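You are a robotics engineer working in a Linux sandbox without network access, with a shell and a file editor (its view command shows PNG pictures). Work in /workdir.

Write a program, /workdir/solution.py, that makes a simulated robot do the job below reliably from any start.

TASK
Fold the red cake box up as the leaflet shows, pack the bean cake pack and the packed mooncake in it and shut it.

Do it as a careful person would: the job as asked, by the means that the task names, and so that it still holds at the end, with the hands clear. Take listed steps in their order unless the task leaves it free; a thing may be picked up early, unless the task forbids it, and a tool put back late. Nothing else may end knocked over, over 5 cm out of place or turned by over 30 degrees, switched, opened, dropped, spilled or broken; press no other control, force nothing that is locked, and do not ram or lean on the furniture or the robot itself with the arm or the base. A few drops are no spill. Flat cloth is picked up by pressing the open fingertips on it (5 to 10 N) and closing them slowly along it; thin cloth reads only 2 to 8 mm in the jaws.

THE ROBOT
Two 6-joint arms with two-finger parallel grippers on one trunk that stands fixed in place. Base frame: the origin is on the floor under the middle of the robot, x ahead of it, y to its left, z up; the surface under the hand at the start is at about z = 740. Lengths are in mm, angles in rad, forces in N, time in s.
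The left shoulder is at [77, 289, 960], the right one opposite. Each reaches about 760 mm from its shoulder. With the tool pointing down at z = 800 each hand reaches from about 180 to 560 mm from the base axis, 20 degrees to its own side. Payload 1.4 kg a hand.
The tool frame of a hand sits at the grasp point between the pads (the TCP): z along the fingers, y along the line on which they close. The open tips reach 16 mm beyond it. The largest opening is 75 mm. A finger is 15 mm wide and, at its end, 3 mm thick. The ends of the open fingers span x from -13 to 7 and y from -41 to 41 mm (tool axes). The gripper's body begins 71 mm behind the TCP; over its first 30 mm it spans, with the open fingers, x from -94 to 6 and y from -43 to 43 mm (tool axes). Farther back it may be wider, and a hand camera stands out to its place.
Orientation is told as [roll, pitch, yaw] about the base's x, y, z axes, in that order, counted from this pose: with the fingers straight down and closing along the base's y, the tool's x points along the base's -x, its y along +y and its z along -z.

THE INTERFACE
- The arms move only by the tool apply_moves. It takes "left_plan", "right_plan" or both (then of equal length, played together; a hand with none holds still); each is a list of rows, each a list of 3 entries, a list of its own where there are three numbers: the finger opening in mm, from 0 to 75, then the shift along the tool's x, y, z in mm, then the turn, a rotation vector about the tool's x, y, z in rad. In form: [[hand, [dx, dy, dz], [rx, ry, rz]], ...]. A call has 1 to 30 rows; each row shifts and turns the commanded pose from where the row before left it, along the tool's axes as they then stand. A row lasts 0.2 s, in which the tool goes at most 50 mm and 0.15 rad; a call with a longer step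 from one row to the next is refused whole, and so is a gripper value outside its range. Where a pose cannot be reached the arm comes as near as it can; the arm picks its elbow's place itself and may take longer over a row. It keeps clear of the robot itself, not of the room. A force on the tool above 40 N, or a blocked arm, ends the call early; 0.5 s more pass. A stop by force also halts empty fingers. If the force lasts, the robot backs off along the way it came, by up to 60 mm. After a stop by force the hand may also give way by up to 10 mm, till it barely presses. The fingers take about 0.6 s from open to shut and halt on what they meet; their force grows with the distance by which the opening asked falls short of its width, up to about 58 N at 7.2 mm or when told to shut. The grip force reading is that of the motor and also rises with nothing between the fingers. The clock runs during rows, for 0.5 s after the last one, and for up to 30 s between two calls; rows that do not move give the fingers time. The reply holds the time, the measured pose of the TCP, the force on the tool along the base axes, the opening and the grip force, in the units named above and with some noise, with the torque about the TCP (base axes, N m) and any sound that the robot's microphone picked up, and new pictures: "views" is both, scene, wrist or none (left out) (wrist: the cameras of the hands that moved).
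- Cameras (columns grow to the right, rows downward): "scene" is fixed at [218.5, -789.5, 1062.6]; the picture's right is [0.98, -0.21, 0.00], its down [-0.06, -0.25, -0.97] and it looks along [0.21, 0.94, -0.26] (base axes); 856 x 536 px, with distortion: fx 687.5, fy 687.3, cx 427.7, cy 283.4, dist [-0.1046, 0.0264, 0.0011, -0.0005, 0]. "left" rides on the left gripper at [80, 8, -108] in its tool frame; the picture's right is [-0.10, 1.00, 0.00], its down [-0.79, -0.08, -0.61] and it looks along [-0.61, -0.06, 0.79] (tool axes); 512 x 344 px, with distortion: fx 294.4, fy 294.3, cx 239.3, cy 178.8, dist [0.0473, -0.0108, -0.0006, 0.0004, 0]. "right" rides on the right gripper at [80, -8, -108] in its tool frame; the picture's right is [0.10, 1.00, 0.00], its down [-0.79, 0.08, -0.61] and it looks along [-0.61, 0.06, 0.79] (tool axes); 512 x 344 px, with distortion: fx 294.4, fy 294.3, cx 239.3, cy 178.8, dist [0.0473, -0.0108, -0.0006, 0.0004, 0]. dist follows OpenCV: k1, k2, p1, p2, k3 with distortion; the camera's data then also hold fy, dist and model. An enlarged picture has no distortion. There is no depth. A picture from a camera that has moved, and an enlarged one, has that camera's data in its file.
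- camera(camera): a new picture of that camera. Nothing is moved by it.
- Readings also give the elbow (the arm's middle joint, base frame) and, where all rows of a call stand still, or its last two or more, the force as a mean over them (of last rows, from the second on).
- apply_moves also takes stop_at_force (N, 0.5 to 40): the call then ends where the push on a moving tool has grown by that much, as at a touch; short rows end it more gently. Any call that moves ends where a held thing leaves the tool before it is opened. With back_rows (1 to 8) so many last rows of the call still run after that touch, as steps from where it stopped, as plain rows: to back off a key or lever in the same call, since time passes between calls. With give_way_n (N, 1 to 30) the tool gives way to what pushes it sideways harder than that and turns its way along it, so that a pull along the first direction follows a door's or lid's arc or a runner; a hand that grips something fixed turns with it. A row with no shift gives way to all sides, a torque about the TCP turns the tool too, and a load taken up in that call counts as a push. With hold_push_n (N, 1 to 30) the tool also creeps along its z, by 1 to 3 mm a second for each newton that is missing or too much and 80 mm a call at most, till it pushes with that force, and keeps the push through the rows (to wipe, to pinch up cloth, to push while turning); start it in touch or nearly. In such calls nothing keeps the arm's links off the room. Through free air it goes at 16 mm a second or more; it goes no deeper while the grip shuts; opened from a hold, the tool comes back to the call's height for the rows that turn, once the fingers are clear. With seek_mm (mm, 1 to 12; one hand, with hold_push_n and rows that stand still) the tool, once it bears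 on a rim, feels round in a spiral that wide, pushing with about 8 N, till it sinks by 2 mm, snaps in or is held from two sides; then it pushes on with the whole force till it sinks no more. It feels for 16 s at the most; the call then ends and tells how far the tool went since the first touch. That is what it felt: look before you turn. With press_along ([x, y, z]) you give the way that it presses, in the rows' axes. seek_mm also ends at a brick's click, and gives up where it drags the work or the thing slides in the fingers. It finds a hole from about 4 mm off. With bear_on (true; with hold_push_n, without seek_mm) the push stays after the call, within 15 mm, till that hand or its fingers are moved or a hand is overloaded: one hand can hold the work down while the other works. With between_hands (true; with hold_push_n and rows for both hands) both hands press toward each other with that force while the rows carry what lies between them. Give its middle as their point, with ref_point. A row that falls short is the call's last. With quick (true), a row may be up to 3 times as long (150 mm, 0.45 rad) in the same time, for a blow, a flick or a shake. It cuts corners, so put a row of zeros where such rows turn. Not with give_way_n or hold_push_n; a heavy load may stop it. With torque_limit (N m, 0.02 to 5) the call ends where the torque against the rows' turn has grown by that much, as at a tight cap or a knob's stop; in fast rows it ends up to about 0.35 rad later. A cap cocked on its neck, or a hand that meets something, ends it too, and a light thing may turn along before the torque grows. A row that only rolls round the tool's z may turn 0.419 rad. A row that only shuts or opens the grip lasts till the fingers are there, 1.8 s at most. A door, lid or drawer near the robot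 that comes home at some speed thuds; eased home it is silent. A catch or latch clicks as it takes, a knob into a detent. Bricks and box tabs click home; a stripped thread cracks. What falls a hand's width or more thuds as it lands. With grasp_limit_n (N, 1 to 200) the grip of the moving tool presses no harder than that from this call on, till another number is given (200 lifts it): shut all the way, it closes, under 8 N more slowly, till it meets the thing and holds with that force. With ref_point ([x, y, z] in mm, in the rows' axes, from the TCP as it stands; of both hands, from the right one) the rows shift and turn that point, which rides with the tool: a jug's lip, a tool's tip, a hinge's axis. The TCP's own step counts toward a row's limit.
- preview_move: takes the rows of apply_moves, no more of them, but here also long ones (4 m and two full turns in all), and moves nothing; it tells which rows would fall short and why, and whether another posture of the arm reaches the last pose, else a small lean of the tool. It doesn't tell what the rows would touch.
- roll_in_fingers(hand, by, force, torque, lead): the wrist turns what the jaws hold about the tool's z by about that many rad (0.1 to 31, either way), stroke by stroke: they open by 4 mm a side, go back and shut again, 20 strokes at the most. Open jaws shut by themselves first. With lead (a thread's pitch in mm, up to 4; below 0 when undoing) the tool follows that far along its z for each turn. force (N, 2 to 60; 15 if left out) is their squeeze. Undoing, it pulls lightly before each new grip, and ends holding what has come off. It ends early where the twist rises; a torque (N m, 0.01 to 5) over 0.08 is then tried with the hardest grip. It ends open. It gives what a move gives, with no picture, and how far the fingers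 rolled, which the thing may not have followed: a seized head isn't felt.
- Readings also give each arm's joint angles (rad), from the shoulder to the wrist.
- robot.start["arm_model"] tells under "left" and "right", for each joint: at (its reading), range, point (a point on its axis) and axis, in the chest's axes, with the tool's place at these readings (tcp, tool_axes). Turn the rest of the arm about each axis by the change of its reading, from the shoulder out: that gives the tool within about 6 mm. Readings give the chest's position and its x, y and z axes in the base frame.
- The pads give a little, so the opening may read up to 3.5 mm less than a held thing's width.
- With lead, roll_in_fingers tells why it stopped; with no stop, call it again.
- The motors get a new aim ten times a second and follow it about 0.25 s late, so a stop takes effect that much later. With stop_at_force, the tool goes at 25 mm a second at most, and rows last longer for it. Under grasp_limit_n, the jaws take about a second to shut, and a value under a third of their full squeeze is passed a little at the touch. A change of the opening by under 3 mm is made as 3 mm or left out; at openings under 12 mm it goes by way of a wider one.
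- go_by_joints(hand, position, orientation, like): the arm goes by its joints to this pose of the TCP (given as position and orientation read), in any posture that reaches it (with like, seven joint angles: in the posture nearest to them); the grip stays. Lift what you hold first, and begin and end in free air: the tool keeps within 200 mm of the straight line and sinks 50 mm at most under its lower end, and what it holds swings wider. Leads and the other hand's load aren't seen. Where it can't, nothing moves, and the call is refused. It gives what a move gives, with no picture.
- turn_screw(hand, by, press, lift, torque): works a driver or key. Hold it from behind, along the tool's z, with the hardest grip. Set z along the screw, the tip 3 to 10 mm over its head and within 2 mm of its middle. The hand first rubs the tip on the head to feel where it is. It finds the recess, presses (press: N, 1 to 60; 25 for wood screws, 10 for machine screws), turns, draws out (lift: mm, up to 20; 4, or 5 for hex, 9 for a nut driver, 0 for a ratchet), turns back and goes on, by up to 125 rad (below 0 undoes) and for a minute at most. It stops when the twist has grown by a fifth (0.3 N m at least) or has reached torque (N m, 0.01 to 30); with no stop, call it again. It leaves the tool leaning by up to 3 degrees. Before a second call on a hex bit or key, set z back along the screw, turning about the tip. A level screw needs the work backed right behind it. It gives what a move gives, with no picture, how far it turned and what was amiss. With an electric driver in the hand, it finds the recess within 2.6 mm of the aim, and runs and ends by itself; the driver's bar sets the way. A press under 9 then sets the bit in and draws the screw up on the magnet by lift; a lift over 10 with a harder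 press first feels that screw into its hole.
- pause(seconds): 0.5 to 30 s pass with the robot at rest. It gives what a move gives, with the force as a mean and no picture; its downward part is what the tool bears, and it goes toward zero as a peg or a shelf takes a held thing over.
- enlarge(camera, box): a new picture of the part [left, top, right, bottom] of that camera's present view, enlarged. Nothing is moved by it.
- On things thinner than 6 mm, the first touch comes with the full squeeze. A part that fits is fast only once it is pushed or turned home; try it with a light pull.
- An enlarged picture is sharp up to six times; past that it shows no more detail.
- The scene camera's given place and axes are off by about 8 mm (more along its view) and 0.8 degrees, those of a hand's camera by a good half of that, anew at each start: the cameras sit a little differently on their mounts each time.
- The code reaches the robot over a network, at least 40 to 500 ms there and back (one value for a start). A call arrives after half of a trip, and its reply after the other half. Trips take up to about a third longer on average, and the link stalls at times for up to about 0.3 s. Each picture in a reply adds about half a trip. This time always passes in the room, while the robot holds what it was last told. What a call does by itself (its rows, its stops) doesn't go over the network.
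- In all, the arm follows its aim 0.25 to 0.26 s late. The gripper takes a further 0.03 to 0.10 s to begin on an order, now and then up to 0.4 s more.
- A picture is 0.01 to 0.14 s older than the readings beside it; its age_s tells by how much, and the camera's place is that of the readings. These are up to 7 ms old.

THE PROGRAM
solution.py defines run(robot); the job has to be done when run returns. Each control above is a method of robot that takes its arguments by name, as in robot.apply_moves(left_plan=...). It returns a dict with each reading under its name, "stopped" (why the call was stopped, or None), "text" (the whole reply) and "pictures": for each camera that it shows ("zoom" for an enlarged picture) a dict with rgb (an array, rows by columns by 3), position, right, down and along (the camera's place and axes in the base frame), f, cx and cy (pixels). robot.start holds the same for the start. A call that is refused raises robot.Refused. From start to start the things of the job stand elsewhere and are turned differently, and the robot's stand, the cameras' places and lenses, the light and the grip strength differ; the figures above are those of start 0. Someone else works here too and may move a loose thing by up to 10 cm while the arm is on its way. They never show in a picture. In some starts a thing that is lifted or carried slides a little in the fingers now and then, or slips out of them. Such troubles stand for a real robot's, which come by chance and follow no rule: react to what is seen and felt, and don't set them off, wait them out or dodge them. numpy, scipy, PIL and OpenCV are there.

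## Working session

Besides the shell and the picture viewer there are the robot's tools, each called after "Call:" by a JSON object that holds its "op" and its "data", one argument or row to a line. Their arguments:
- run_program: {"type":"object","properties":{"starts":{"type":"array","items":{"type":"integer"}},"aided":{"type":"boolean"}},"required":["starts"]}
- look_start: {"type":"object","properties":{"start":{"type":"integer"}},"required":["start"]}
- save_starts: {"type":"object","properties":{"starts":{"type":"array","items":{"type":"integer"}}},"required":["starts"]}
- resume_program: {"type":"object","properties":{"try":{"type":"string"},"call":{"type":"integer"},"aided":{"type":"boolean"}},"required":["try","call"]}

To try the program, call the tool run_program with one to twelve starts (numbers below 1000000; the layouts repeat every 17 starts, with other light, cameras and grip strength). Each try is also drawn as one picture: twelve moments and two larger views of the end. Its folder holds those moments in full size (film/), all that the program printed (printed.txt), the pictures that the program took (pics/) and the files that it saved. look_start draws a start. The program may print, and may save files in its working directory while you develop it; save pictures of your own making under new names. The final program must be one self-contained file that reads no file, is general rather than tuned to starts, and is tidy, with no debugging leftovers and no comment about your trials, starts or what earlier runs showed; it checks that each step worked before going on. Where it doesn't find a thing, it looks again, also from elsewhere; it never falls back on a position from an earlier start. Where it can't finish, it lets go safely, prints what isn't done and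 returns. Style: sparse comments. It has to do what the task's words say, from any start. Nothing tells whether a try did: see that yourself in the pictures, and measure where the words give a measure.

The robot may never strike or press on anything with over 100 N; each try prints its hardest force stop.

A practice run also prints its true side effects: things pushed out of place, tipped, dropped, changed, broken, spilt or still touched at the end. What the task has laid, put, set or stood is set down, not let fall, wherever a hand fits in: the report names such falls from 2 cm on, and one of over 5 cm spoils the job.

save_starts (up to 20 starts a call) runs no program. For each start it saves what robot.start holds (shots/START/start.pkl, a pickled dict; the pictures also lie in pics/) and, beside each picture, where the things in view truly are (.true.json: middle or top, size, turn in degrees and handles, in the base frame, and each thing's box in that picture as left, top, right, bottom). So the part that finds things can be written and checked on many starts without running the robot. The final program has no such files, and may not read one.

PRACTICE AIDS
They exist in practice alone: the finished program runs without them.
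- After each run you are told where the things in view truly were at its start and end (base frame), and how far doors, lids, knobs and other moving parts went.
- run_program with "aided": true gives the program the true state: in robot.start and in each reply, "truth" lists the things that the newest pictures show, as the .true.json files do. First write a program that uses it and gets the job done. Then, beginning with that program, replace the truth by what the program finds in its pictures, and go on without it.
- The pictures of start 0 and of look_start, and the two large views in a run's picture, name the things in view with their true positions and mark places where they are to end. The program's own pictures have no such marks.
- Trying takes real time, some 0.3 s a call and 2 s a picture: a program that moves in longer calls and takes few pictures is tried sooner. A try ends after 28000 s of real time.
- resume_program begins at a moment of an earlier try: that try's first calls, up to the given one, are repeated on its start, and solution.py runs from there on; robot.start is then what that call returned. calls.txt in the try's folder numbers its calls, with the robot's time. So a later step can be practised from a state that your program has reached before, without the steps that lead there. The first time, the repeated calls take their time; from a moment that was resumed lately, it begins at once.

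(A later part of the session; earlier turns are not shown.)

```bash
cd /workdir; cat dev/src/a_geom.py dev/src/b_see.py
```

```text
"""Folds the cake box, packs the bean cake pack and the mooncake in it and shuts it.

Poses are those of the fingertips in the box's frame: u from front wall to lid, v to the left, z up from the table.
Lengths are in mm, forces in N and, outside the kinematics, angles in degrees.
"""
import copy
import re
from collections import namedtuple
from contextlib import suppress
from typing import NamedTuple

import cv2
import numpy as np
from scipy.optimize import lsq_linear
from scipy.spatial.transform import Rotation

LEFT, RIGHT = 1, -1
HAND = {LEFT: 'left', RIGHT: 'right'}
TABLE = 740.0
UP = np.array([0, 0, 1.0])
DEG = np.pi / 180
FINGERS_DOWN = np.diag([-1.0, 1, -1])


class Trouble(Exception):
    pass


def frame(rotation=np.eye(3), origin=(0, 0, 0)):
    M = np.eye(4)
    M[:3, :3], M[:3, 3] = rotation, origin
    return M


def inv(M):
    return frame(M[:3, :3].T, -M[:3, :3].T @ M[:3, 3])


def apply(M, points):
    return np.asarray(points, float) @ M[:3, :3].T + M[:3, 3]


def turn(vector):
    return cv2.Rodrigues(np.asarray(vector, float))[0]


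def turn_of(R):
    return Rotation.from_matrix(R).as_rotvec()


def cos_sin(angle):
    return np.cos(angle * DEG), np.sin(angle * DEG)


def flat(x, y, yaw, z=TABLE):
    return frame(turn(yaw * DEG * UP), [x, y, z])


def xy_yaw(M):
    return np.array([M[0, 3], M[1, 3], np.arctan2(M[1, 0], M[0, 0]) / DEG])


def pose(u, v, z, yaw=0, pitch=0, roll=0):
    return frame(Rotation.from_euler('xyz', [roll, pitch, yaw], degrees=True).as_matrix() @ FINGERS_DOWN, [u, v, z])


def sided(s, u, v, z, yaw=0, pitch=0, roll=0):
    """A pose of the left hand, mirrored for the right one."""
    return pose(u, s * v, z, s * yaw, pitch, s * roll)


def rolled(s, place, roll, pitch):
    """The pads stay parallel to the box's sides while the wrist leans outward."""
    return frame(turn([-s * roll * DEG, 0, 0]), place) @ pose(0, 0, 0, 0, pitch)


def leaning(s, u, v, z, lean=30, yaw=-90):
    return sided(s, u, v, z, yaw, -lean)


def shift(M, u=0, v=0, z=0):
    return frame(origin=[u, v, z]) @ M


def between(A, B, t):
    return frame(A[:3, :3] @ turn(t * turn_of(A[:3, :3].T @ B[:3, :3])), A[:3, 3] + t * (B[:3, 3] - A[:3, 3]))


def lookup(x, xs, rows):
    return [np.interp(x, xs, column) for column in np.array(rows, float).T]


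def hinges(points, axes):
    """Twists (velocity at the origin, spin) of turns about these axes, as columns."""
    axes = np.atleast_2d(axes)
    return np.vstack([np.cross(points, axes).T, axes.T])


def slides(axes):
    return np.vstack([np.transpose(axes), np.zeros((3, len(axes)))])


# ---------------------------------------------------------------- the arms

JOINTS = [0, 1, 3, 4, 5, 6]
TIP = frame(origin=[-1, 0, 16])
STIFFNESS = np.array([80, 80, 80, 10, 10, 10.0])
LAG_UP = np.array([5, 10, 8, 7, 8, 6]) * 1e-3
LAG_DOWN = np.array([5, 16, 6, 10, 7, 7]) * 1e-3


class Arm:
    def __init__(self, start, s):
        model = start['arm_model'][HAND[s]]
        chest = frame(np.array(start['chest axes']).T, start['chest position'])
        self.zero = np.array(model['at'])[JOINTS]
        self.range = np.array(model['range'])[JOINTS]
        self.points = apply(chest, model['point'])[JOINTS]
        axes = np.array(model['axis'])[JOINTS] @ chest[:3, :3].T
        self.axes = axes / np.linalg.norm(axes, axis=1)[:, None]
        self.home = chest @ frame(Rotation.from_matrix(np.array(model['tool_axes']).T).as_matrix(), model['tcp'])

    def chain(self, q):
        """The tool's pose, and each joint's point and axis."""
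        R, p, points, axes = np.eye(3), np.zeros(3), [], []
        for point, axis, angle in zip(self.points, self.axes, q - self.zero):
            points.append(R @ point + p)
            axes.append(R @ axis)
            R = R @ turn(axis * angle)
            p = points[-1] - R @ point
        return frame(R, p) @ self.home, np.array(points), np.array(axes)

    def tool(self, q):
        return self.chain(q)[0]

    def jacobian(self, q, at=TIP):
        M, points, axes = self.chain(q)
        M = M @ at
        return M, hinges(points - M[:3, 3], axes)

    def give(self, q, force):
        """How far the joints' aims must lead for the fingertips to push with this force."""
        return self.jacobian(q)[1][:3].T @ force / 1000 / STIFFNESS

    def solve(self, goal, q, force):
        """Joints that bring the fingertips to the goal; the orientation yields at the joints' limits."""
        give = self.give(q, force)
        low = self.range[:, 0] + 0.05 - np.minimum(give, 0) + [0, 0, 0.45, 0, 0, 0]
        high = self.range[:, 1] - 0.05 - np.maximum(give, 0)
        q = np.clip(q, low, high)
        for _ in range(40):
            M, J = self.jacobian(q)
            J[3:] *= 30
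            error = np.r_[goal[:3, 3] - M[:3, 3], 30 * turn_of(goal[:3, :3] @ M[:3, :3].T)]
            step = np.linalg.solve(J.T @ J + np.eye(6), J.T @ error)
            if (q + step < low).any() or (q + step > high).any():
                step = lsq_linear(np.vstack([J, np.eye(6)]), np.r_[error, np.zeros(6)], (low - q, high - q), method='bvls').x
            size = np.abs(step).max()
            q = q + step * 0.3 / max(size, 0.3)
            if size < 2e-5:
                break
        return q, np.linalg.norm(error[:3]), np.linalg.norm(error[3:]) / 30 / DEG


# ---------------------------------------------------------------- the box

def rectangle(u0, u1, v0, v1):
    return [(u0, v0), (u1, v0), (u1, v1), (u0, v1)]


class Panel:
    """A convex piece of the blank, creased along a line through `at`, across the direction `out`."""

    def __init__(self, parent, at, out, corners):
        self.parent, self.at, self.axis = parent, np.array([*at, 0.0]), np.array([out[1], -out[0], 0.0])
        p = np.array(corners, float)
        e = np.roll(p, -1, 0) - p
        self.corners = p if np.sum(p[:, 0] * e[:, 1] - p[:, 1] * e[:, 0]) > 0 else p[::-1]
        self.edges = np.roll(self.corners, -1, 0) - self.corners
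        self.normals = self.edges[:, ::-1] * [1, -1] / np.linalg.norm(self.edges, axis=1)[:, None]

    def beyond(self, points):
        return (points @ self.normals.T - (self.normals * self.corners).sum(1)).max(1)


def cut_blank():
    ear = np.array([(64.5, 85), (127, 85), (124.5, 115), (111, 140), (67.5, 140), (64.5, 137)])
    wing = np.array([(131, 77), (242.5, 77), (218.2, 133.4), (180, 133.4), (165, 124), (150, 112), (138, 98), (132, 86)])
    tuck = [(249.5, 72), (290, 72), (299.5, 68.7), (306.7, 61.7), (309.5, 52)]
    inner = np.array([(-58.5, 163.1), (58.5, 163.1), (55.5, 227.5), (-55.5, 227.5)])
    panels = {
        'base': Panel(None, (0, 0), (1, 0), rectangle(-61.5, 61.5, -88.2, 88.2)),
        'front': Panel('base', (-61.5, 0), (-1, 0), rectangle(-129.3, -61.5, -85, 85)),
        'back': Panel('base', (61.5, 0), (1, 0), rectangle(61.5, 129.6, -85, 85)),
        'lid': Panel('back', (129.6, 0), (1, 0), rectangle(129.6, 249.5, -77, 77)),
        'tuck': Panel('lid', (249.5, 0), (1, 0), tuck + [(u, -v) for u, v in tuck[::-1]]),
    }
    for s, side in HAND.items():
        for name, parent, v, corners in (
                (' front ear', 'front', 85, ear * [-1, 1]), (' back ear', 'back', 85, ear), (' wing', 'lid', 77, wing),
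                (' outer', 'base', 88.2, rectangle(-62.7, 62.7, 88.2, 156.3)),
                (' top', side + ' outer', 156.3, rectangle(-59, 59, 156.3, 163.1)), (' inner', side + ' top', 163.1, inner)):
            panels[side + name] = Panel(parent, (0, s * v), (0, s), np.array(corners) * [1, s])
    return panels


PANELS = cut_blank()
CREASES = list(PANELS)[1:]


def fold(angles, base=np.eye(4)):
    """For each panel, the map from the flat blank's middle plane to its place."""
    F = {'base': base @ frame(origin=1.5 * UP)}
    for name in CREASES:
        panel = PANELS[name]
        R = turn(panel.axis * angles.get(name, 0) * DEG)
        F[name] = F[panel.parent] @ frame(R, panel.at - R @ panel.at)
    return F


def spot(angles, name, u, v, w=0):
    """Where a point of the blank, w off its middle plane, stands with the creases at these angles."""
    return apply(fold(angles)[name], [u, v, w])


# ---------------------------------------------------------------- seeing

def rim_samples():
    """Points along the panels' edges: panel, u, v, outward normal, and whether the card is cut there."""
    rows = []
    for k, (name, panel) in enumerate(PANELS.items()):
        joined = [p for n, p in PANELS.items() if p.parent == name or n == panel.parent]
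        for corner, edge, normal in zip(panel.corners, panel.edges, panel.normals):
            count = int(np.linalg.norm(edge) / 4)
            for u, v in corner + (np.arange(count)[:, None] + 0.5) / max(count, 1) * edge:
                notch = name == 'front' and abs(v) < 15 and u < -100
                tab = abs(v) > 225 and 19 < abs(u) < 46
                if not notch and not tab:
                    rows.append([k, u, v, *normal, all(p.beyond(np.array([[u, v]]) + normal)[0] > 0 for p in joined)])
    return np.array(rows)


def face_samples():
    grid = np.mgrid[-130:310:16, -232:233:16].reshape(2, -1).T
    return np.array([[k, u, v] for k, panel in enumerate(PANELS.values()) for u, v in grid[panel.beyond(grid) < -4]])


RIM, FACE = rim_samples(), face_samples()


def placed(F, samples):
    M = np.array(list(F.values()))[samples[:, 0].astype(int)]
    return np.einsum('nij,nj->ni', M[:, :3, :2], samples[:, 1:3]) + M[:, :3, 3]


def borne_by(crease):
    """Which panels move with this crease."""
    moved = {crease}
    for name, panel in PANELS.items():
        if panel.parent in moved:
            moved.add(name)
    return np.array([name in moved for name in PANELS])


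def depth(F, eye, rays):
    """How far each ray goes till it meets the box."""
    nearest = np.full(len(rays), np.inf)
    for name, M in F.items():
        o, d = (eye - M[:3, 3]) @ M[:3, :3], rays @ M[:3, :3]
        t = -o[2] / (d[:, 2] + 1e-12)
        hit = (t > 0) & (PANELS[name].beyond(o[:2] + t[:, None] * d[:, :2]) < 0.8)
        nearest[hit] = np.minimum(nearest, t)[hit]
    return nearest


def redness(rgb):
    return (rgb[..., 0] - rgb[..., 1]) / (rgb[..., 0] + rgb[..., 1] + 12)


def is_red(rgb):
    return (redness(rgb) > 0.25) & (rgb[..., 1] - rgb[..., 2] < 0.14 * rgb[..., 0] + 4)


def is_hand(rgb):
    return (rgb.max(-1) < 95) & (redness(rgb) < 0.22) & (rgb[..., 2] - rgb[..., 0] < 0.2 * rgb[..., 2] + 4)


class Shot:
    """A picture of a hand's camera, with the readings that go with it."""

    def __init__(self, reply, s, arm):
        picture, hand = reply['pictures'][HAND[s]], HAND[s]
        self.s, self.opening = s, reply[hand + '_opening']
        self.rgb = cv2.GaussianBlur(picture['rgb'].astype(np.float32), (0, 0), 0.7)
        self.focal, self.centre = np.array([picture['f'], picture['fy']]), np.array([picture['cx'], picture['cy']])
        self.dist = picture['dist']
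        self.q, self.load = joints(reply, s), joint_load(reply, s, arm)

    def project(self, camera, points):
        p = (points - camera[:3, 3]) @ camera[:3, :3]
        x, y = (p[..., k] / np.maximum(p[..., 2], 1e-3) for k in (0, 1))
        r = np.minimum(x * x + y * y, 2)
        k1, k2, p1, p2, k3 = self.dist
        g = 1 + r * (k1 + r * (k2 + r * k3))
        bent = [x * g + 2 * p1 * x * y + p2 * (r + 2 * x * x), y * g + 2 * p2 * x * y + p1 * (r + 2 * y * y)]
        return np.stack(bent, -1) * self.focal + self.centre

    def inside(self, pixels, margin=3):
        return ((pixels > margin) & (pixels < np.array(self.rgb.shape[1::-1]) - 1 - margin)).all(-1)

    def colours(self, pixels):
        p = np.clip(pixels, -9, 9999).astype(np.float32).reshape(len(pixels), -1, 2)
        rgb = cv2.remap(self.rgb, p[..., 0], p[..., 1], cv2.INTER_LINEAR, borderMode=cv2.BORDER_REPLICATE)
        return rgb.reshape(*pixels.shape[:-1], 3)

    def redmap(self, pixels):
        """1 on red, -1 on anything else, 0 where the picture doesn't tell."""
        rgb = self.colours(pixels)
        return np.where(is_red(rgb), 1, np.where(is_hand(rgb), 0, -1)) * self.inside(pixels)

    def rim(self, camera, F):
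        """The edges that should show: the outline of the red, and the brown strips where the card is cut."""
        eye = camera[:3, 3]
        panel = RIM[:, 0].astype(int)
        M = np.array(list(F.values()))[panel]
        face = M[:, :3, 2] * np.sign(((eye - M[:, :3, 3]) * M[:, :3, 2]).sum(1))[:, None]
        middle, out = placed(F, RIM), np.einsum('nij,nj->ni', M[:, :3, :2], RIM[:, 3:5])
        keep = self.inside(self.project(camera, middle), 5) & ((middle - eye) @ camera[:3, 2] > 20)
        panel, face, middle, out, cut = panel[keep], face[keep], middle[keep], out[keep], RIM[keep, 5] > 0
        distance = np.linalg.norm(middle - eye, axis=1)
        ray = (middle - eye) / distance[:, None]
        across = np.cross(ray, np.cross(face, out))
        across *= (np.sign((across * out).sum(1)) / np.linalg.norm(across, axis=1))[:, None]
        probe = across * np.maximum(3.5 / self.focal[0], 3.5 / distance)[:, None]
        outside, within, here = depth(F, eye, np.vstack([ray + probe, ray - probe, ray])).reshape(3, -1)
        outline = np.isinf(outside) & np.isfinite(within)
        width = -3 * (ray * out).sum(1) * self.focal[0] / distance
        strip = cut & (width > np.where(outline, 2.1, 1.3)) & (here > distance - 2) & (outside > distance - 4)
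        keep = outline | strip
        points = (middle + 1.5 * face * ~strip[:, None])[keep]
        pixels = self.project(camera, points)
        along = self.project(camera, points + np.cross(face, out)[keep]) - pixels
        normal = along[:, ::-1] * [1, -1] / np.linalg.norm(along, axis=1)[:, None]
        normal *= np.sign(((self.project(camera, points + across[keep]) - pixels) * normal).sum(1))[:, None]
        return panel[keep], points, pixels, normal, np.where(strip, width, 0)[keep]

    def find(self, pixels, normal, width, reach):
        """Offsets along the normals to the nearest edge of red, or to the nearest cut edge where width is given."""
        pad = 16
        steps = np.arange(-2 * np.ceil(np.max(reach)) - pad, 2 * np.ceil(np.max(reach)) + pad + 1) / 2
        rgb = self.colours(pixels[:, None] + steps[None, :, None] * normal[:, None])
        red, hand, ratio, level = is_red(rgb), is_hand(rgb), redness(rgb), rgb[..., 0] - rgb[..., 1]
        brown = (rgb[..., 1] - rgb[..., 2]) / (rgb[..., 0] + rgb[..., 1] + 12)
        rows, mid = np.arange(len(pixels))[:, None], np.arange(pad, len(steps) - pad)[None]
        gap = np.clip(np.round(width + 3), 6, pad - 2).astype(int)[:, None]
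        strip = width[:, None] > 0

        def strength(at):
            ridge = sum(brown[rows, at + k * (gap // 4)] - brown[rows, at + k * gap] for k in (-1, 1))
            return np.where(strip, ridge, level[rows, at - 1] - level[rows, at + 1])

        before, peak, after = strength(mid - 1), strength(mid), strength(mid + 1)
        ends = (ratio[rows, mid + gap] < 0.15) & ~hand[rows, mid + gap]
< truncated lines 364-369 >
...bs(steps[mid]), 1e9).argmin(1)[:, None]
        offset = steps[best[1] + pad] + 0.25 * (before - after)[best] / ((before - 2 * peak + after)[best] - 1e-9)
        centre = len(steps) // 2
        return offset[:, 0], good.any(1), hand[:, centre - 7] | hand[:, centre + 7]


def joints(reply, s):
    return np.array(reply[HAND[s] + '_joint angles'])[JOINTS]


def joint_load(reply, s, arm):
    wrench = np.r_[np.array(reply[HAND[s] + '_force']) / 1000, reply[HAND[s] + '_wrist_torque']]
    return -arm.jacobian(joints(reply, s), np.eye(4))[1].T @ wrench


def read_pose(reply, s):
    R = Rotation.from_euler('xyz', reply[HAND[s] + '_orientation']).as_matrix()
    return frame(R @ FINGERS_DOWN, reply[HAND[s] + '_position'])


def fingertip_pixel(brightness, near):
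    corner = np.round(near).astype(int) - [40, 36]
    window = brightness[corner[1]:corner[1] + 84, corner[0]:corner[0] + 80]
    window = cv2.resize(window, None, fx=4, fy=4, interpolation=cv2.INTER_CUBIC)
    dark, light = np.percentile(window, [3, 70])
    for _ in range(2):
        labels = cv2.connectedComponents((window < (dark + light) / 2).astype(np.uint8))[1]
        y, x = np.nonzero(labels == np.bincount(labels[-1], minlength=2)[1:].argmax() + 1)
        if len(y) < 200 or y.min() < 20 or y.min() > len(window) - 30:
            raise Trouble('the fingertips do not show in the pictures')
        top, column = y.min(), x[(y >= y.min() + 4) & (y < y.min() + 12)].mean()
        strip = window[:, max(int(column) - 3, 0):int(column) + 4]
        dark, light = np.median(strip[top + 16:top + 28]), np.median(strip[top - 20:top - 8])
    return corner + np.array([column + 0.5, top]) / 4 - 0.5


# An arm's errors: joint offsets, sag, yield under load, the offsets' local part, its foot and its camera's mount.
ARM_MEAN = np.r_[np.zeros(6), 0, 0.06, 0.02, 0.12, 0.03, 0, np.array([-1.5, -1, -0.7, -4.5, -8, -8]) * 1e-3, np.zeros(18)]
LOCAL_SD = np.array([0.1, 0.1, 0.12, 0.25, 0.25, 0.25]) * DEG
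ARM_SD = np.r_[np.full(6, 2 * DEG), np.full(6, 0.05), np.array([1, 0.7, 0.7, 2, 3, 4]) * 1e-3, LOCAL_SD,
               4, 4, 4, np.full(3, 0.6 * DEG), 4, 4, 8, np.full(3, 0.6 * DEG)]
ARM = {LEFT: np.arange(36), RIGHT: np.arange(36, 72)}
BOX = np.arange(72, 78)
PLACE, TILT, HEEL = BOX[[0, 1, 5]], BOX[4], np.array([61.5, 0, 0])
CREASE = {name: 78 + k for k, name in enumerate(CREASES)}


Fit = namedtuple('Fit', 'score share x P guess amiss')


class Belief:
    """A Kalman estimate of the arms' errors, the box's place and the angles of its creases."""

    def __init__(self, start):
        self.arms = {s: Arm(start, s) for s in HAND}
        self.mounts, self.fixed, self.last_q = {}, set(), {s: joints(start, s) for s in HAND}
        for s, hand in HAND.items():
            picture = start['pictures'][hand]
            axes = Rotation.from_matrix(np.array([picture[k] for k in ('right', 'down', 'along')]).T).as_matrix()
            self.mounts[s] = inv(read_pose(start, s)) @ frame(axes, picture['position'])
        self.x = np.r_[ARM_MEAN, ARM_MEAN, np.zeros(6 + len(CREASES))]
        self.P = np.diag(np.r_[ARM_SD, ARM_SD, 20, 20, 0.2, 0.05, 0.05, 8, np.full(len(CREASES), 0.1)] ** 2)

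    def __getitem__(self, crease):
        return self.x[CREASE[crease]]

    def sd(self, crease):
        return np.sqrt(self.P[CREASE[crease], CREASE[crease]])

    @property
    def place(self):
        return self.x[PLACE]

    def reset(self, index, mean, sd):
        self.x[index] = mean
        self.P[index, :] = self.P[:, index] = 0
        self.P[index, index] = np.square(sd)

    def expect(self, creases):
        for name, (mean, sd) in creases.items():
            if name not in self.fixed:
                self.reset(CREASE[name], mean, sd)

    def fix(self, creases):
        self.expect({name: (angle, 0.3) for name, angle in creases.items()})
        self.fixed |= set(creases)

    def doubt(self, degrees, *creases):
        """These creases, if bent, may have given a little."""
        self.expect({name: (self[name], max(degrees, self.sd(name))) for name in creases if abs(self[name]) > 3})

    def loosen(self, mm, tilt):
        """The box may have moved by about so much, and may be tilted."""
        angles = [k for name, k in CREASE.items() if name not in self.fixed]
        self.P[PLACE, PLACE] += np.square([mm, mm, 0.35 * mm])
        self.P[angles, angles] += (0.25 * tilt) ** 2
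        self.reset(BOX[2:5], 0, [1.5 * tilt, tilt, tilt])

    def moved(self, place, mm):
        self.x[PLACE] = place
        self.loosen(mm, 0.3)

    def nearness(self, s, q):
        return np.exp(-np.linalg.norm(q - self.last_q[s]) / 0.8)

    def tool(self, s, q, load=0, x=None):
        """The tool's true pose at these joint readings, and its twists by the arm's errors."""
        offset, sag, give, local, foot = (self.x if x is None else x)[ARM[s][:30]].reshape(5, 6)
        arm = self.arms[s]
        M, points, axes = arm.chain(q)
        lever = (np.cross(apply(M, [-44, 0, -100]) - points, -UP) * axes).sum(1) / 1000
        M, points, axes = arm.chain(q + offset + sag * lever + give * load + local * self.nearness(s, q))
        R, G = turn(foot[3:]), hinges(points, axes)
        twists = np.hstack([G, G * lever, G * load, G, slides(np.eye(3)), hinges(points[0], np.eye(3))])
        return frame(R, foot[:3] + points[0] - R @ points[0]) @ M, twists

    def camera(self, shot, x=None):
        x = self.x if x is None else x
        M, twists = self.tool(shot.s, shot.q, shot.load, x)
        mount = x[ARM[shot.s][30:]]
        C = M @ self.mounts[shot.s] @ frame(turn(mount[3:]), mount[:3])
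        G = np.zeros((6, len(x)))
        G[:, ARM[shot.s]] = np.hstack([twists, slides(C[:3, :3].T), hinges(C[:3, 3], C[:3, :3].T)])
        return C, G

    def panels(self, x=None):
        x = self.x if x is None else x
        u, v, z, roll, pitch, yaw = x[BOX]
        R = turn([roll * DEG, pitch * DEG, 0])
        return fold({name: x[k] for name, k in CREASE.items()}, flat(u, v, yaw, TABLE + z) @ frame(R, HEEL - R @ HEEL))

    def panel_twists(self, F):
        B = F['base']
        G = {'base': np.zeros((6, len(self.x)))}
        G['base'][:, BOX] = np.hstack([slides(np.eye(3)), hinges(apply(B, HEEL), B[:3, :2].T) * DEG, hinges(B[:3, 3], UP) * DEG])
        for name, k in CREASE.items():
            panel = PANELS[name]
            G[name] = G[panel.parent].copy()
            G[name][:, [k]] = hinges(apply(F[name], panel.at), F[name][:3, :3] @ panel.axis) * DEG
        return np.array(list(G.values()))

    def see_fingertips(self, shots):
        """Where the open fingertips stand in these pictures of one hand tells how its camera sits."""
        shot = shots[0]
        index = ARM[shot.s][30:]
        brightness = np.percentile([s.rgb.max(2) for s in shots], 80, axis=0).astype(np.float32)
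        tips = np.array([[6, side * (shot.opening / 2 + 1.5), 16] for side in (-1, 1)])

        def pixels(mount):
            return shot.project(self.mounts[shot.s] @ frame(turn(mount[3:]), mount[:3]), tips).ravel()

        seen = np.concatenate([fingertip_pixel(brightness, near) for near in pixels(np.zeros(6)).reshape(2, 2)])
        x, H = self.x, np.zeros((4, len(self.x)))
        for _ in range(4):
            H[:, index] = np.transpose([pixels(x[index] + step) - pixels(x[index]) for step in np.eye(6) * 1e-3]) * 1e3
            gain = self.P @ H.T @ np.linalg.inv(H @ self.P @ H.T + 0.7 * np.eye(4))
            x = self.x + gain @ (seen - pixels(x[index]) + H @ (x - self.x))
        self.x, self.P = x, self.P - gain @ H @ self.P

    def refine(self, shots, x, reaches):
        """Draws the model's edges onto the pictures' edges, searching less widely each round."""
        prior = np.linalg.inv(self.P)
        for limit in reaches:
            F = self.panels(x)
            twists, parts = self.panel_twists(F), []
            for shot in shots:
                C, G = self.camera(shot, x)
                panel, points, pixels, normal, width = shot.rim(C, F)
                if len(panel):
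                    g = np.stack([((shot.project(C, points + e / 10) - pixels) * normal).sum(1) * 10 for e in np.eye(3)], 1)
                    J = np.einsum('ni,nij->nj', np.c_[g, np.cross(points, g)], twists[panel] - G)
                    reach = np.clip(3 * np.sqrt((J @ self.P * J).sum(1)), min(4, limit), limit)
                    offset, found, _ = shot.find(pixels, normal, width, reach)
                    parts.append(np.c_[offset, reach, 1 + np.linalg.norm(g, axis=1), J][found])
            data = np.vstack(parts + [np.zeros((0, 3 + len(x)))])
            (offset, reach, noise), J, step = data[:, :3].T, data[:, 3:], np.zeros(len(x))
            for _ in range(6):
                weight = (1 + ((offset - J @ step) / (0.35 * reach)) ** 2) ** -2 / np.maximum(noise, reach / 3) ** 2
                information = prior + J.T @ (J * weight[:, None])
                step = np.linalg.solve(information, J.T @ (weight * offset) + prior @ (self.x - x))
            x = x + step
        return x, information

    def support(self, shots, x):
        """For each panel: how many edge samples the pictures bear out, how many should show, and a score."""
        F, count = self.panels(x), len(PANELS)
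        faces, hits, due, amiss = placed(F, FACE), np.zeros(count), np.zeros(count), np.zeros(count)
        for shot in shots:
            C = self.camera(shot, x)[0]
            panel, _, pixels, normal, width = shot.rim(C, F)
            if len(panel):
                offset, found, hidden = shot.find(pixels, normal, width, 4)
                hits += np.bincount(panel, found * np.exp(-offset ** 2 / 12), count)
                due += np.bincount(panel, found | ~hidden, count)
            amiss += np.bincount(FACE[:, 0], shot.redmap(shot.project(C, faces)) < 0, count)
        return hits, due, hits - 0.25 * due - amiss

    def scan_crease(self, shots, x, name):
        k, sd = CREASE[name], self.sd(name)
        low, high = np.clip(self.x[k] + np.array([-2.6, 2.6]) * sd, -45, 93 if name == 'lid' else 180)
        angles = np.arange(low, high, 1.2 if name in ('back', 'lid') else 2.5)
        trials = np.tile(x, (len(angles) + 1, 1))
        trials[1:, k] = angles
        scores = [self.support(shots, trial)[2].sum() - 0.7 * ((trial[k] - self.x[k]) / sd) ** 2 for trial in trials]
        return trials[np.argmax(scores)]

    def scan_place(self, shots, mm, degrees):
        """The place nearby at which the box covers red and has none around it."""
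        F = self.panels()
        faces, halo = placed(F, FACE), placed(F, np.c_[RIM[::2, 0], RIM[::2, 1:3] + 12 * RIM[::2, 3:5]])
        views = []
        for shot in shots:
            C = self.camera(shot)[0]
            clear = halo[np.isinf(depth(F, C[:3, 3], halo - C[:3, 3]))]
            views.append((shot, C, np.vstack([faces[::2], clear]), np.r_[np.ones(len(faces[::2])), -np.ones(len(clear))]))
        here = best = self.place
        while mm > 8:
            grid = np.mgrid[-mm:mm:15j, -mm:mm:15j, 0:0:1j].reshape(3, -1).T + [*best[:2], 0]
            scores = []
            for yaw in best[2] + np.linspace(-degrees, degrees, 13):
                total = 0
                for shot, C, points, sign in views:
                    turned = apply(flat(0, 0, yaw) @ inv(flat(*here)), points)
                    total = total + np.minimum(shot.redmap(shot.project(C, turned + grid[:, None])) * sign, 0.4).sum(1)
                scores.append((total.max(), *grid[total.argmax(), :2], yaw))
            best, mm, degrees = np.array(max(scores)[1:]), mm / 4, degrees / 4
        return best

    def variant(self):
        other = copy.copy(self)
        other.x, other.P = self.x.copy(), self.P.copy()
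        return other

    def guesses(self, search, otherwise):
        """The box as expected, with its creases otherwise, or tipped back onto its lid."""
        guesses = [self]
        if otherwise:
            guesses.append(self.variant())
            guesses[-1].expect(otherwise)
        elif search and 8 < self['back'] < 55:
            guesses.append(self.variant())
            guesses[-1].reset([TILT, CREASE['back']], self['back'], 8)
            guesses[-1].P[TILT, CREASE['back']] = guesses[-1].P[CREASE['back'], TILT] = 55
        return guesses

    def shoved(self, shots, search):
        other = self.variant()
        other.reset(PLACE, self.scan_place(shots, *search), [15, 15, 5])
        return other

    def fit(self, shots):
        unsure = [name for name in CREASES if self.sd(name) > 4]
        x, information = self.refine(shots, self.x, (28, 22, 16, 11, 7, 5, 3, 3))
        for _ in range(2 if unsure else 0):
            for name in unsure:
                x = self.scan_crease(shots, x, name)
            x, information = self.refine(shots, x, (9, 6, 4, 3, 3))
        hits, due, score = self.support(shots, x)
        amiss = [name for name in CREASES if name not in {*unsure, *self.fixed} and (hits - 0.6 * due) @ borne_by(name) < -5]
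        return Fit(score.sum(), hits.sum() / max(due.sum(), 50), x, np.linalg.inv(information), self, amiss)

    def see(self, shots, search=None, otherwise=None):
        """Takes in these pictures, if the model can be made to match them."""
        for shot in shots:
            local, keep = ARM[shot.s][18:24], 0.85 * self.nearness(shot.s, shot.q)
            self.x[local] *= keep
            self.P[local, :] *= keep
            self.P[:, local] *= keep
            self.P[local, local] += (1 - keep ** 2) * LOCAL_SD ** 2
            self.last_q[shot.s] = shot.q
        guesses, fits = self.guesses(search, otherwise), []
        for shoved in (False, True)[:1 + bool(search)]:
            for k, guess in enumerate(guesses):
                if k and otherwise and not shoved or all(fit.share < 0.7 for fit in fits):
                    fits.append((guess.shoved(shots, search) if shoved else guess).fit(shots))
        best = max(fits, key=lambda fit: fit.score)
        if search and best.amiss:
            guess = best.guess.variant()
            guess.expect({name: (guess[name], 12) for name in best.amiss})
            other = guess.fit(shots)
            best = other if other.score > best.score + 8 else best
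        if best.share > 0.5:
            self.x, self.P = best.x, best.P
        return best.share > 0.5

    def find_blank(self, shots):
        """Starts from the largest red patch on the table's plane."""
        grid = np.dstack([*np.mgrid[0:900:8, -700:700:8], np.full((113, 175), TABLE)])
        votes = sum(shot.redmap(shot.project(self.camera(shot)[0], grid)) for shot in shots)
        count, labels, stats, _ = cv2.connectedComponentsWithStats((votes > 0).astype(np.uint8))
        if count < 2:
            return False
        self.x[BOX[:2]] = grid[labels == 1 + stats[1:, cv2.CC_STAT_AREA].argmax()].mean(0)[:2] - [50, 0]
        return self.see(shots, search=(100, 60))
```

```bash
cd /workdir; cat dev/src/c_move.py dev/src/f_shut.py dev/src/g_run.py
```

```text
# ---------------------------------------------------------------- moving

class Stopped(Trouble):
    pass


class Way(NamedTuple):
    """A waypoint: the fingertips' pose, the force they push with, the jaws' opening. None keeps what was."""
    pose: np.ndarray = None
    force: np.ndarray = 0
    opening: float = None


def steps_between(A, B, mm, rad):
    return max(np.linalg.norm(B[:3, 3] - A[:3, 3]) / mm, np.linalg.norm(turn_of(A[:3, :3].T @ B[:3, :3])) / rad)


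def fractions(count):
    count = max(1, int(np.ceil(count)))
    return np.arange(1, count + 1) / count


def rows_through(aims, openings):
    moves = [inv(A) @ B for A, B in zip(aims, aims[1:])]
    return [[opening, M[:3, 3].tolist(), turn_of(M[:3, :3]).tolist()] for opening, M in zip(openings, moves)]


class Rig:
    """Moves the hands in the box's frame, making up for the arms' errors, friction and softness."""

    def __init__(self, robot):
        self.robot, self.reply, self.belief = robot, robot.start, Belief(robot.start)
        self.opening = {s: 75 for s in HAND}
        self.heard, self.holder, self.locked = '', None, set()
        self.cakes, self.table_shots, self.places = {}, [], None
        self.aim, self.state, self.adrift = {}, {}, set()
        self.settle(HAND)

    def settle(self, hands):
        """After a stop, the commanded pose is known only roughly, from the readings."""
        for s in hands:
            self.aim[s], self.state[s] = read_pose(self.reply, s), (joints(self.reply, s), np.zeros(6), np.zeros(3))
            self.adrift.add(s)

    def anchor(self, s):
        """Commands the present aim as an absolute pose."""
        M, hand = self.aim[s], HAND[s]
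        angles = Rotation.from_matrix(M[:3, :3] @ FINGERS_DOWN).as_euler('xyz')
        with suppress(self.robot.Refused):
            self.reply = self.robot.go_by_joints(hand=hand, position=M[:3, 3].tolist(), orientation=angles.tolist(),
                                                 like=list(self.reply[hand + '_joint angles']))
            self.adrift.remove(s)

    @property
    def box(self):
        return flat(*self.belief.place)

    def gap(self, s):
        return self.reply[HAND[s] + '_opening']

    def tip(self, s):
        load = joint_load(self.reply, s, self.belief.arms[s])
        return inv(self.box) @ self.belief.tool(s, joints(self.reply, s), load)[0] @ TIP

    def true_tip(self, s, q, lead, force):
        load = (lead + self.belief.arms[s].give(q, force)) * STIFFNESS
        return self.belief.tool(s, q, load)[0] @ TIP

    def planned(self, s):
        return inv(self.box) @ self.true_tip(s, *self.state[s])

    def advance(self, s, state, goal, force):
        """The joints, their lead over friction and the force in the next row."""
        arm, (q, lead, _) = self.belief.arms[s], state
        error = arm.tool(q) @ TIP @ inv(self.true_tip(s, q, lead, force))
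        new, miss, lean = arm.solve(error @ goal, q, force)
        if miss > 8 or lean > 30:
            raise Stopped(f'a place is out of the {HAND[s]} hand\'s reach')
        return new, np.clip(lead + 3 * (new - q), -LAG_DOWN, LAG_UP), force

    def reaches(self, s, *poses):
        state, aims = self.state[s], [self.aim[s]]
        for M in poses:
            try:
                for _ in range(2):
                    state = self.advance(s, state, self.box @ M, np.zeros(3))
            except Stopped:
                return False
            if steps_between(self.true_tip(s, *state), self.box @ M, 4, 0.06) > 1:
                return False
            aims.append(self.belief.arms[s].tool(state[0]))
        return 'short: row' not in self.robot.preview_move(**{HAND[s] + '_plan': rows_through(aims, [75] * len(poses))})['text']

    def complete(self, s, ways):
        path = [Way(self.planned(s), self.box[:3, :3].T @ self.state[s][2], self.opening[s])]
        for way in ways if isinstance(ways, list) else [ways]:
            pose, force, opening = way if isinstance(way, Way) else Way(way)
            path.append(Way(path[-1].pose if pose is None else pose, force * np.ones(3),
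                            path[-1].opening if opening is None else opening))
        return path

    def go(self, ways, step=25, smooth=False, **options):
        """Takes the hands through their waypoints together; with smooth, the opening changes along the way."""
        paths = {s: self.complete(s, way) for s, way in ways.items()}
        box, state, rows = self.box, dict(self.state), []
        for i in range(1, max(map(len, paths.values()))):
            legs = {s: [path[min(k, len(path) - 1)] for k in (i - 1, i)] for s, path in paths.items()}
            for t in fractions(max(max(steps_between(a.pose, b.pose, step, 0.09), np.linalg.norm(b.force - a.force) / 2)
                                   for a, b in legs.values())):
                rows.append({})
                for s, (a, b) in legs.items():
                    force = box[:3, :3] @ (a.force + t * (b.force - a.force))
                    q, lead, _ = state[s] = self.advance(s, state[s], box @ between(a.pose, b.pose, t), force)
                    arm, opening = self.belief.arms[s], a.opening + t * (b.opening - a.opening) if smooth else b.opening
                    rows[-1][s] = arm.tool(q + lead + arm.give(q, force)), float(opening)
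        self.state = state
        self.send(rows, **options)
        for s in self.adrift & set(ways):
            if self.planned(s)[2, 3] > 105 and self.opening[s] > 70:
                self.anchor(s)

    def work(self, s, ways, press=12, counter=0.5, **options):
        """One hand works while the other holds the box down and pushes back."""
        braced = [Way(force=-press * UP - counter * way.force * [1, 1, 0]) for way in self.complete(s, ways)[1:]]
        self.go({s: ways, -s: braced}, **options)

    def send(self, rows, carrying=False, **options):
        while rows:
            fine, last = [], self.aim
            for row in rows:
                count = max(steps_between(last[s], row[s][0], 40, 0.14) for s in row)
                fine += [{s: (between(last[s], aim, t), opening) for s, (aim, opening) in row.items()} for t in fractions(count)]
                last = {s: row[s][0] for s in row}
            batch, rows, plans = fine[:30], fine[30:], {}
            for s in last:
                plans[HAND[s] + '_plan'] = rows_through([self.aim[s]] + [row[s][0] for row in batch], [row[s][1] for row in batch])
            self.reply = self.robot.apply_moves(**plans, **options)
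            self.heard += str(self.reply.get('heard') or '')
            short = [f'{key}: {value}' for key, value in self.reply.items() if 'out of reach' in key]
            why = self.reply['stopped'] or (short and short[0])
            number = why and re.search(r'row (\d+)', why)
            done = min(int(number[1]), len(batch)) if number else len(batch)
            for s, (aim, opening) in batch[done - 1].items():
                self.aim[s], self.opening[s] = aim, opening
            if why and 'held thing left' in why and not carrying:
                rows = [{**{s: (self.aim[s], float(self.opening[s])) for s in HAND}, **row} for row in fine[done - 1:]]
                self.aim, self.adrift = {s: read_pose(self.reply, s) for s in HAND}, set(HAND)
                rows[:0] = [{s: (between(self.aim[s], aim, t), o) for s, (aim, o) in rows[0].items()} for t in (0.3, 0.6)]
            elif why:
                self.settle(last if short else HAND)
                raise Stopped(why)

    def grip(self, s, opening, rows=2, **options):
        self.send([{s: (self.aim[s], float(opening))}] * rows, **options)

    def shoot(self, hands=HAND):
        replies = {s: {**self.reply, **self.robot.camera(camera=HAND[s])} for s in hands}
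        return [Shot(reply, s, self.belief.arms[s]) for s, reply in replies.items()]

    def glance(self, *hands, otherwise=None):
        return self.belief.see(self.shoot(hands or HAND), None, otherwise)


def viewing(s, yaw, pitch, roll, target, distance):
    """The pose in which the hand's camera looks at the target from this distance."""
    M = sided(s, 0, 0, 0, yaw, pitch, roll)
    sight = np.array([81, 8 * s, -124]) + distance * np.array([-0.61, -0.06 * s, 0.79])
    return shift(M, *(np.multiply(target, [1, s, 1]) - M[:3, :3] @ sight))


OUTLOOKS = [(-60, -15, 0, (20, 0, 70), 400), (-90, -5, 0, (20, 30, 50), 400), (-25, -10, -25, (40, 20, 50), 380),
            (-90, -25, 0, (0, -20, 40), 380)]


def resting(s, k=0):
    return Way(viewing(s, *OUTLOOKS[k]), opening=75)


def look(rig, *creases, otherwise=None):
    """Finds the box again with the free hands' cameras, and from elsewhere till these creases are made out."""
    belief, free, seen = rig.belief, [s for s in HAND if s != rig.holder], False
    for k in range(len(OUTLOOKS)):
        with suppress(Stopped):
            rig.go({s: [resting(s, k), Way()] for s in free})
        shots = rig.shoot()
        seen = belief.see(shots) or seen if seen else belief.see(shots, (130, 35), otherwise)
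        if seen and all(belief.sd(name) < 4.2 for name in creases):
            break
    if k:
        rig.go({s: resting(s) for s in free})
    if not seen:
        raise Trouble('the box cannot be made out')


def back_off(rig):
    """Lets go and draws the hands back along their fingers, then aside."""
    rig.holder = None
    for s in HAND:
        M, opening = rig.planned(s), min(rig.gap(s) + 16, 75)
        back = M @ frame(origin=[0, 0, -np.clip(130 - M[2, 3], 20 if s * M[1, 3] > 150 else 70, 100)])
        aside = shift(back, v=s * max(190 - s * back[1, 3], 0), z=max(110 - back[2, 3], 0))
        with suppress(Stopped):
            rig.grip(s, opening)
            rig.grip(s, opening, 1, grasp_limit_n=200)
        for way in (back, aside):
            with suppress(Stopped):
                rig.go({s: way}, step=15)


def ensure(rig, what, done, action, tries=4):
    """Repeats the action till the pictures show that it has worked."""
    for attempt in range(tries):
        if done():
            return
        try:
            action(attempt)
        except Stopped as stop:
            print(f'{what}: {stop}')
            back_off(rig)
            rig.belief.loosen(15, 2)
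            look(rig)
    if not done():
        raise Trouble(what)


# ---------------------------------------------------------------- shutting

def fold_wing(rig, s, attempt):
    hold_box(rig, -s)
    name, lid = HAND[s] + ' wing', rig.belief['lid']
    turns = [(35, -15, -58), (38, -22, -62), (36, -38, -68), (38, -45, -68)]

    def arc(angle, clear=0, force=0, r=44, up=0):
        swing = np.interp(angle, [0, 12, 45, 80, 160], [0, 15, 13, 2, -12]) * (force > 0)
        clear += np.interp(angle, [0, 45, 100], [16, 8, 4])
        u, v, z = spot({'back': 89, 'lid': lid + swing, name: angle}, name, 183, s * (77 + r), -clear)
        c, sn = cos_sin(np.interp(angle, [0, 10, 25, 60, 90, 180], [10, 45, 65, 75, 90, 180]))
        return Way(sided(s, u, s * v, z + up, *lookup(angle, [0, 60, 120, 165], turns)), -force * np.array([c, s * sn, 0]), 0)

    via = sided(s, 0, 200, 150, 10, -10, -35)
    rig.go({s: [via, arc(0, r=110, up=30), arc(0, 12, r=90), arc(0, 12)]})
    angles = [0, 6, 12, 20, *range(30, 166, 15)]
    rig.work(s, [arc(a, force=np.interp(a, [0, 15, 90, 150], [1, 2.5, 2.5, 4])) for a in angles], 8, step=10)
    beyond = 14 + 8 * attempt
    rig.work(s, Way(shift(rig.planned(s), beyond, -3 * s, -beyond / 3), np.array([5, -s, 0])), 8, step=6)
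    rig.go({s: [arc(a) for a in range(130, 69, -15)] + [arc(70, 20), arc(70, 55, up=20), via]}, step=15)
    rig.belief.expect({name: (75, 30), 'lid': (lid, 8)})
    rig.belief.loosen(5, 0.5)
    look(rig, name, 'lid')


def across(u, z, tilt, v, lean):
    """The left hand with its jaws closing along u; tilt leans the wrist toward the front."""
    return frame(turn([0, -tilt * DEG, 0]), [u, v, z]) @ leaning(LEFT, 0, 0, 0, lean)


def fold_tuck(rig, attempt):
    let_go(rig)
    start, bent = rig.belief['lid'], rig.belief['tuck']

    def at(lid, tuck, opening, r=24, force=0):
        u, _, z = spot({'back': 89, 'lid': lid, 'tuck': tuck}, 'tuck', 249.5 + r, 0)
        return Way(across(u, z, lid + tuck, 36, 30), -force * UP, opening)

    rig.go({LEFT: [pose(0, 170, 280, -60, -15), at(start, bent, 70, 85), at(start, bent, 70)]}, step=20)
    rig.grip(LEFT, 0)
    if 0.5 < rig.gap(LEFT) < 7:
        rig.go({LEFT: [at(-2, angle, 0, force=4) for angle in np.linspace(bent + 5, 80, 4)] + [at(-4, 96 + 4 * attempt, 0, force=4)]})
        rig.go({LEFT: [at(0, 70, 0, force=4), at(0, 50, 0, force=2), at(0, 48, 0)]})
        start, bent = 0, 48
    rig.go({LEFT: [Way(opening=30)] * 2 + [at(start, bent, 30, 85), pose(-40, 170, 280, -60, -15)]})
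    rig.belief.expect({'tuck': (bent, 18), 'lid': (start, 6)})
    rig.belief.loosen(6, 0.5)
    look(rig, 'tuck', 'lid')


def straddle(lid, tuck, force=0, opening=None, tilt=0, up=0, r=38):
    """The jaws straddle the lid's front edge, with one fingertip on the tuck flap, r from its crease."""
    F = fold({'back': 89, 'lid': lid, 'tuck': tuck})
    low, ridge = apply(F['tuck'], [249.5 + r, 0, -1.5])[::2], apply(F['lid'], [249.5, 0, -1.5])[::2]
    jaws, normal = np.array(cos_sin(tilt)), F['lid'][[0, 2], 2]
    opening = opening or min(75, (ridge - low) @ normal / (jaws @ normal))
    return Way(shift(across(*(low + jaws * opening / 2), tilt, 20, 12), z=up), -force * UP, opening)


def on_lid(lid, force=0, tilt=0, up=0):
    at = spot({'back': 89, 'lid': lid}, 'lid', 219.5, 0, -1.5)[::2] - 38 * np.array(cos_sin(tilt))
    return Way(shift(across(*at, tilt, 20, 12), z=up), -force * UP, 75)


ABOVE_LID = pose(-20, 150, 290, -70, -15)


def curl_tuck(rig, r):
    """One finger bends the tuck flap under while the other backs the lid. Gives the lid's angle."""
    def over(up, tilt=0):
        return straddle(rig.belief['lid'], rig.belief['tuck'], 0, 75, tilt, up, r).pose

    rig.go({LEFT: [Way(ABOVE_LID, opening=75), over(45, 10)]})
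    rig.go({LEFT: [over(18), Way()]}, step=8)
    lag = (rig.planned(LEFT) - rig.tip(LEFT))[0, 3]
    rig.belief.loosen(5, 0.3)
    rig.glance(LEFT)
    lid, tuck = rig.belief['lid'], rig.belief['tuck']
    ways = [straddle(max(lid, least), max(tuck, angle), force, opening, r=r)
            for least, angle, force, opening in ((8, 75, 2, 75), (14, 95, 3, 75), (20, 115, 3, 58), (25, 138, 3, None))]
    rig.go({LEFT: [shift(over(12), lag), shift(over(0), lag)] + ways}, step=8, smooth=True)
    return max(lid, 25)


def crease_tuck(rig, attempt):
    """A tuck flap that has been curled once lies nearly level and bends softly."""
    lid = curl_tuck(rig, 42 + 2 * attempt)
    rig.go({LEFT: [straddle(lid - 5, 110, 0, 62), straddle(lid - 10, 85, 0, 75), straddle(lid - 12, 70, 0, 75, up=25)]}, step=10, smooth=True)
    rig.go({LEFT: [straddle(lid - 12, 70, 0, 75, up=70), ABOVE_LID]})
    rig.belief.expect({'lid': (lid - 10, 10), 'tuck': (62, 15)})
    rig.belief.loosen(10, 0.5)
    look(rig, 'tuck', 'lid')


def press_lid(rig, ways):
    rig.go({LEFT: ways + [on_lid(80, 3), on_lid(88, 3), on_lid(90, 10)]}, step=8, smooth=True)
    rig.go({LEFT: [on_lid(90), on_lid(90, up=80)]})
    rig.belief.expect({'lid': (90, 5), 'tuck': (90, 2), 'left wing': (90, 2), 'right wing': (90, 2)})
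    rig.belief.loosen(15, 0.5)
    look(rig, 'lid', otherwise={'lid': (45, 15), 'tuck': (60, 15)})


def close_lid(rig):
    """The curled tuck flap passes behind the front wall, then the rear finger brings the lid down."""
    lid = curl_tuck(rig, 39)
    ways = [straddle(max(lid, angle), tuck, 3, tilt=tilt)
            for angle, tuck, tilt in ((35, 138, 3), (45, 138, 12), (55, 138, 20), (62, 134, 24), (68, 124, 24))]
    press_lid(rig, ways + [on_lid(71, 2, 8)])


def reopen_lid(rig, attempt):
    """One hand bears on the right side while the other lifts the lid by its tuck flap."""
    hold, start, bent = leaning(RIGHT, -35, 85, 71, 42), rig.belief['lid'], rig.belief['tuck']

    def under(lid, r, below, v=50, force=0):
        u, _, z = spot({'back': 89, 'lid': lid, 'tuck': bent}, 'tuck', 249.5 + r, 0)
        c, s = cos_sin(lid)
        return Way(pose(u, v, z - below, 10, 0, -55), force * np.array([c, 0, s]), 0)

    last = -20 - 8 * attempt
    rig.go({RIGHT: [Way(shift(hold, 0, -40, 50), opening=0), shift(hold, z=15)], LEFT: [under(start, 50, 0, 190), under(start, 50, 32, 140)]})
    press_on(rig, RIGHT, hold, 8)
    rig.go({LEFT: under(start, 50, 32)}, step=15)
    rig.work(LEFT, [under(start - 10, 42, 16, force=1)] + [under(lid, 25, 16, force=1.5) for lid in np.linspace(start - 25, last, 5)], 8, step=10)
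    rig.go({LEFT: [under(0, 30, 20), under(20, 45, 30), under(30, 50, 35), under(30, 50, 35, 160)]}, step=15)
    rig.go({RIGHT: [shift(hold, z=8), shift(hold, 0, -40, 50)]})
    rig.belief.expect({'lid': (20, 15), 'tuck': (bent - 5, 10)})
    rig.belief.loosen(8, 0.5)
    look(rig, 'lid', 'tuck')


def shut_box(rig):
    belief = rig.belief

    def attempt(number):
        if belief['lid'] > 62:
            rig.go({LEFT: [Way(ABOVE_LID, opening=75), on_lid(belief['lid'], up=30)]})
            return press_lid(rig, [on_lid(belief['lid'], 1)])
        ensure(rig, 'opening the lid again', lambda: belief['lid'] < 33, lambda n: reopen_lid(rig, n))
        for s in (RIGHT, LEFT):
            ensure(rig, f'folding the {HAND[s]} wing', lambda: belief[HAND[s] + ' wing'] > 85, lambda n: fold_wing(rig, s, n))
        ensure(rig, 'bending the tuck flap', lambda: belief['tuck'] > 35, lambda n: fold_tuck(rig, n))
        let_go(rig)
        close_lid(rig) if belief['tuck'] > 59 else crease_tuck(rig, min(number, 3))

    ensure(rig, 'shutting the lid', lambda: belief['lid'] > 80, attempt, 8)
# ---------------------------------------------------------------- the job

def work_places(rig):
    """Where the box stands for each stage: within reach, on the table, and short of the leaflet."""
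    (x, y, _), edge = rig.belief.place, table_edge(rig)
    y, built = np.clip(y, 100, 135), max(edge + 90, 400)
    near = min(max(x, min(x + 20, 260)), max(320, edge + 50))
    return (near, y, 0), (max(370, edge + 142), y, 0), (max(built, 414), 115, 0), (built, 60, 0)


def prepare(rig):
    shots = survey(rig)
    rig.table_shots = shots
    rig.places = work_places(rig)
    for cake in (BEAN, MOONCAKE):
        see_cake(rig, cake, shots)
    for cake in (BEAN, MOONCAKE):
        set_aside(rig, cake, rig.places[2][1] - 335)
    look(rig)
    drag_blank(rig, rig.places[0])
    calibrate(rig)


def run(robot):
    rig = Rig(robot)
    steps = {'making room for the work': prepare, 'folding the box': fold_box, 'packing the cakes': pack_cakes, 'shutting the box': shut_box}
    for k, step in enumerate(steps.values()):
        try:
            step(rig)
        except (Trouble, robot.Refused) as trouble:
            print(f'Gave up ({trouble}). Not done: {", ".join(list(steps)[k:])}.')
            back_off(rig)
            return
    print('The box is folded, packed and shut.')
```

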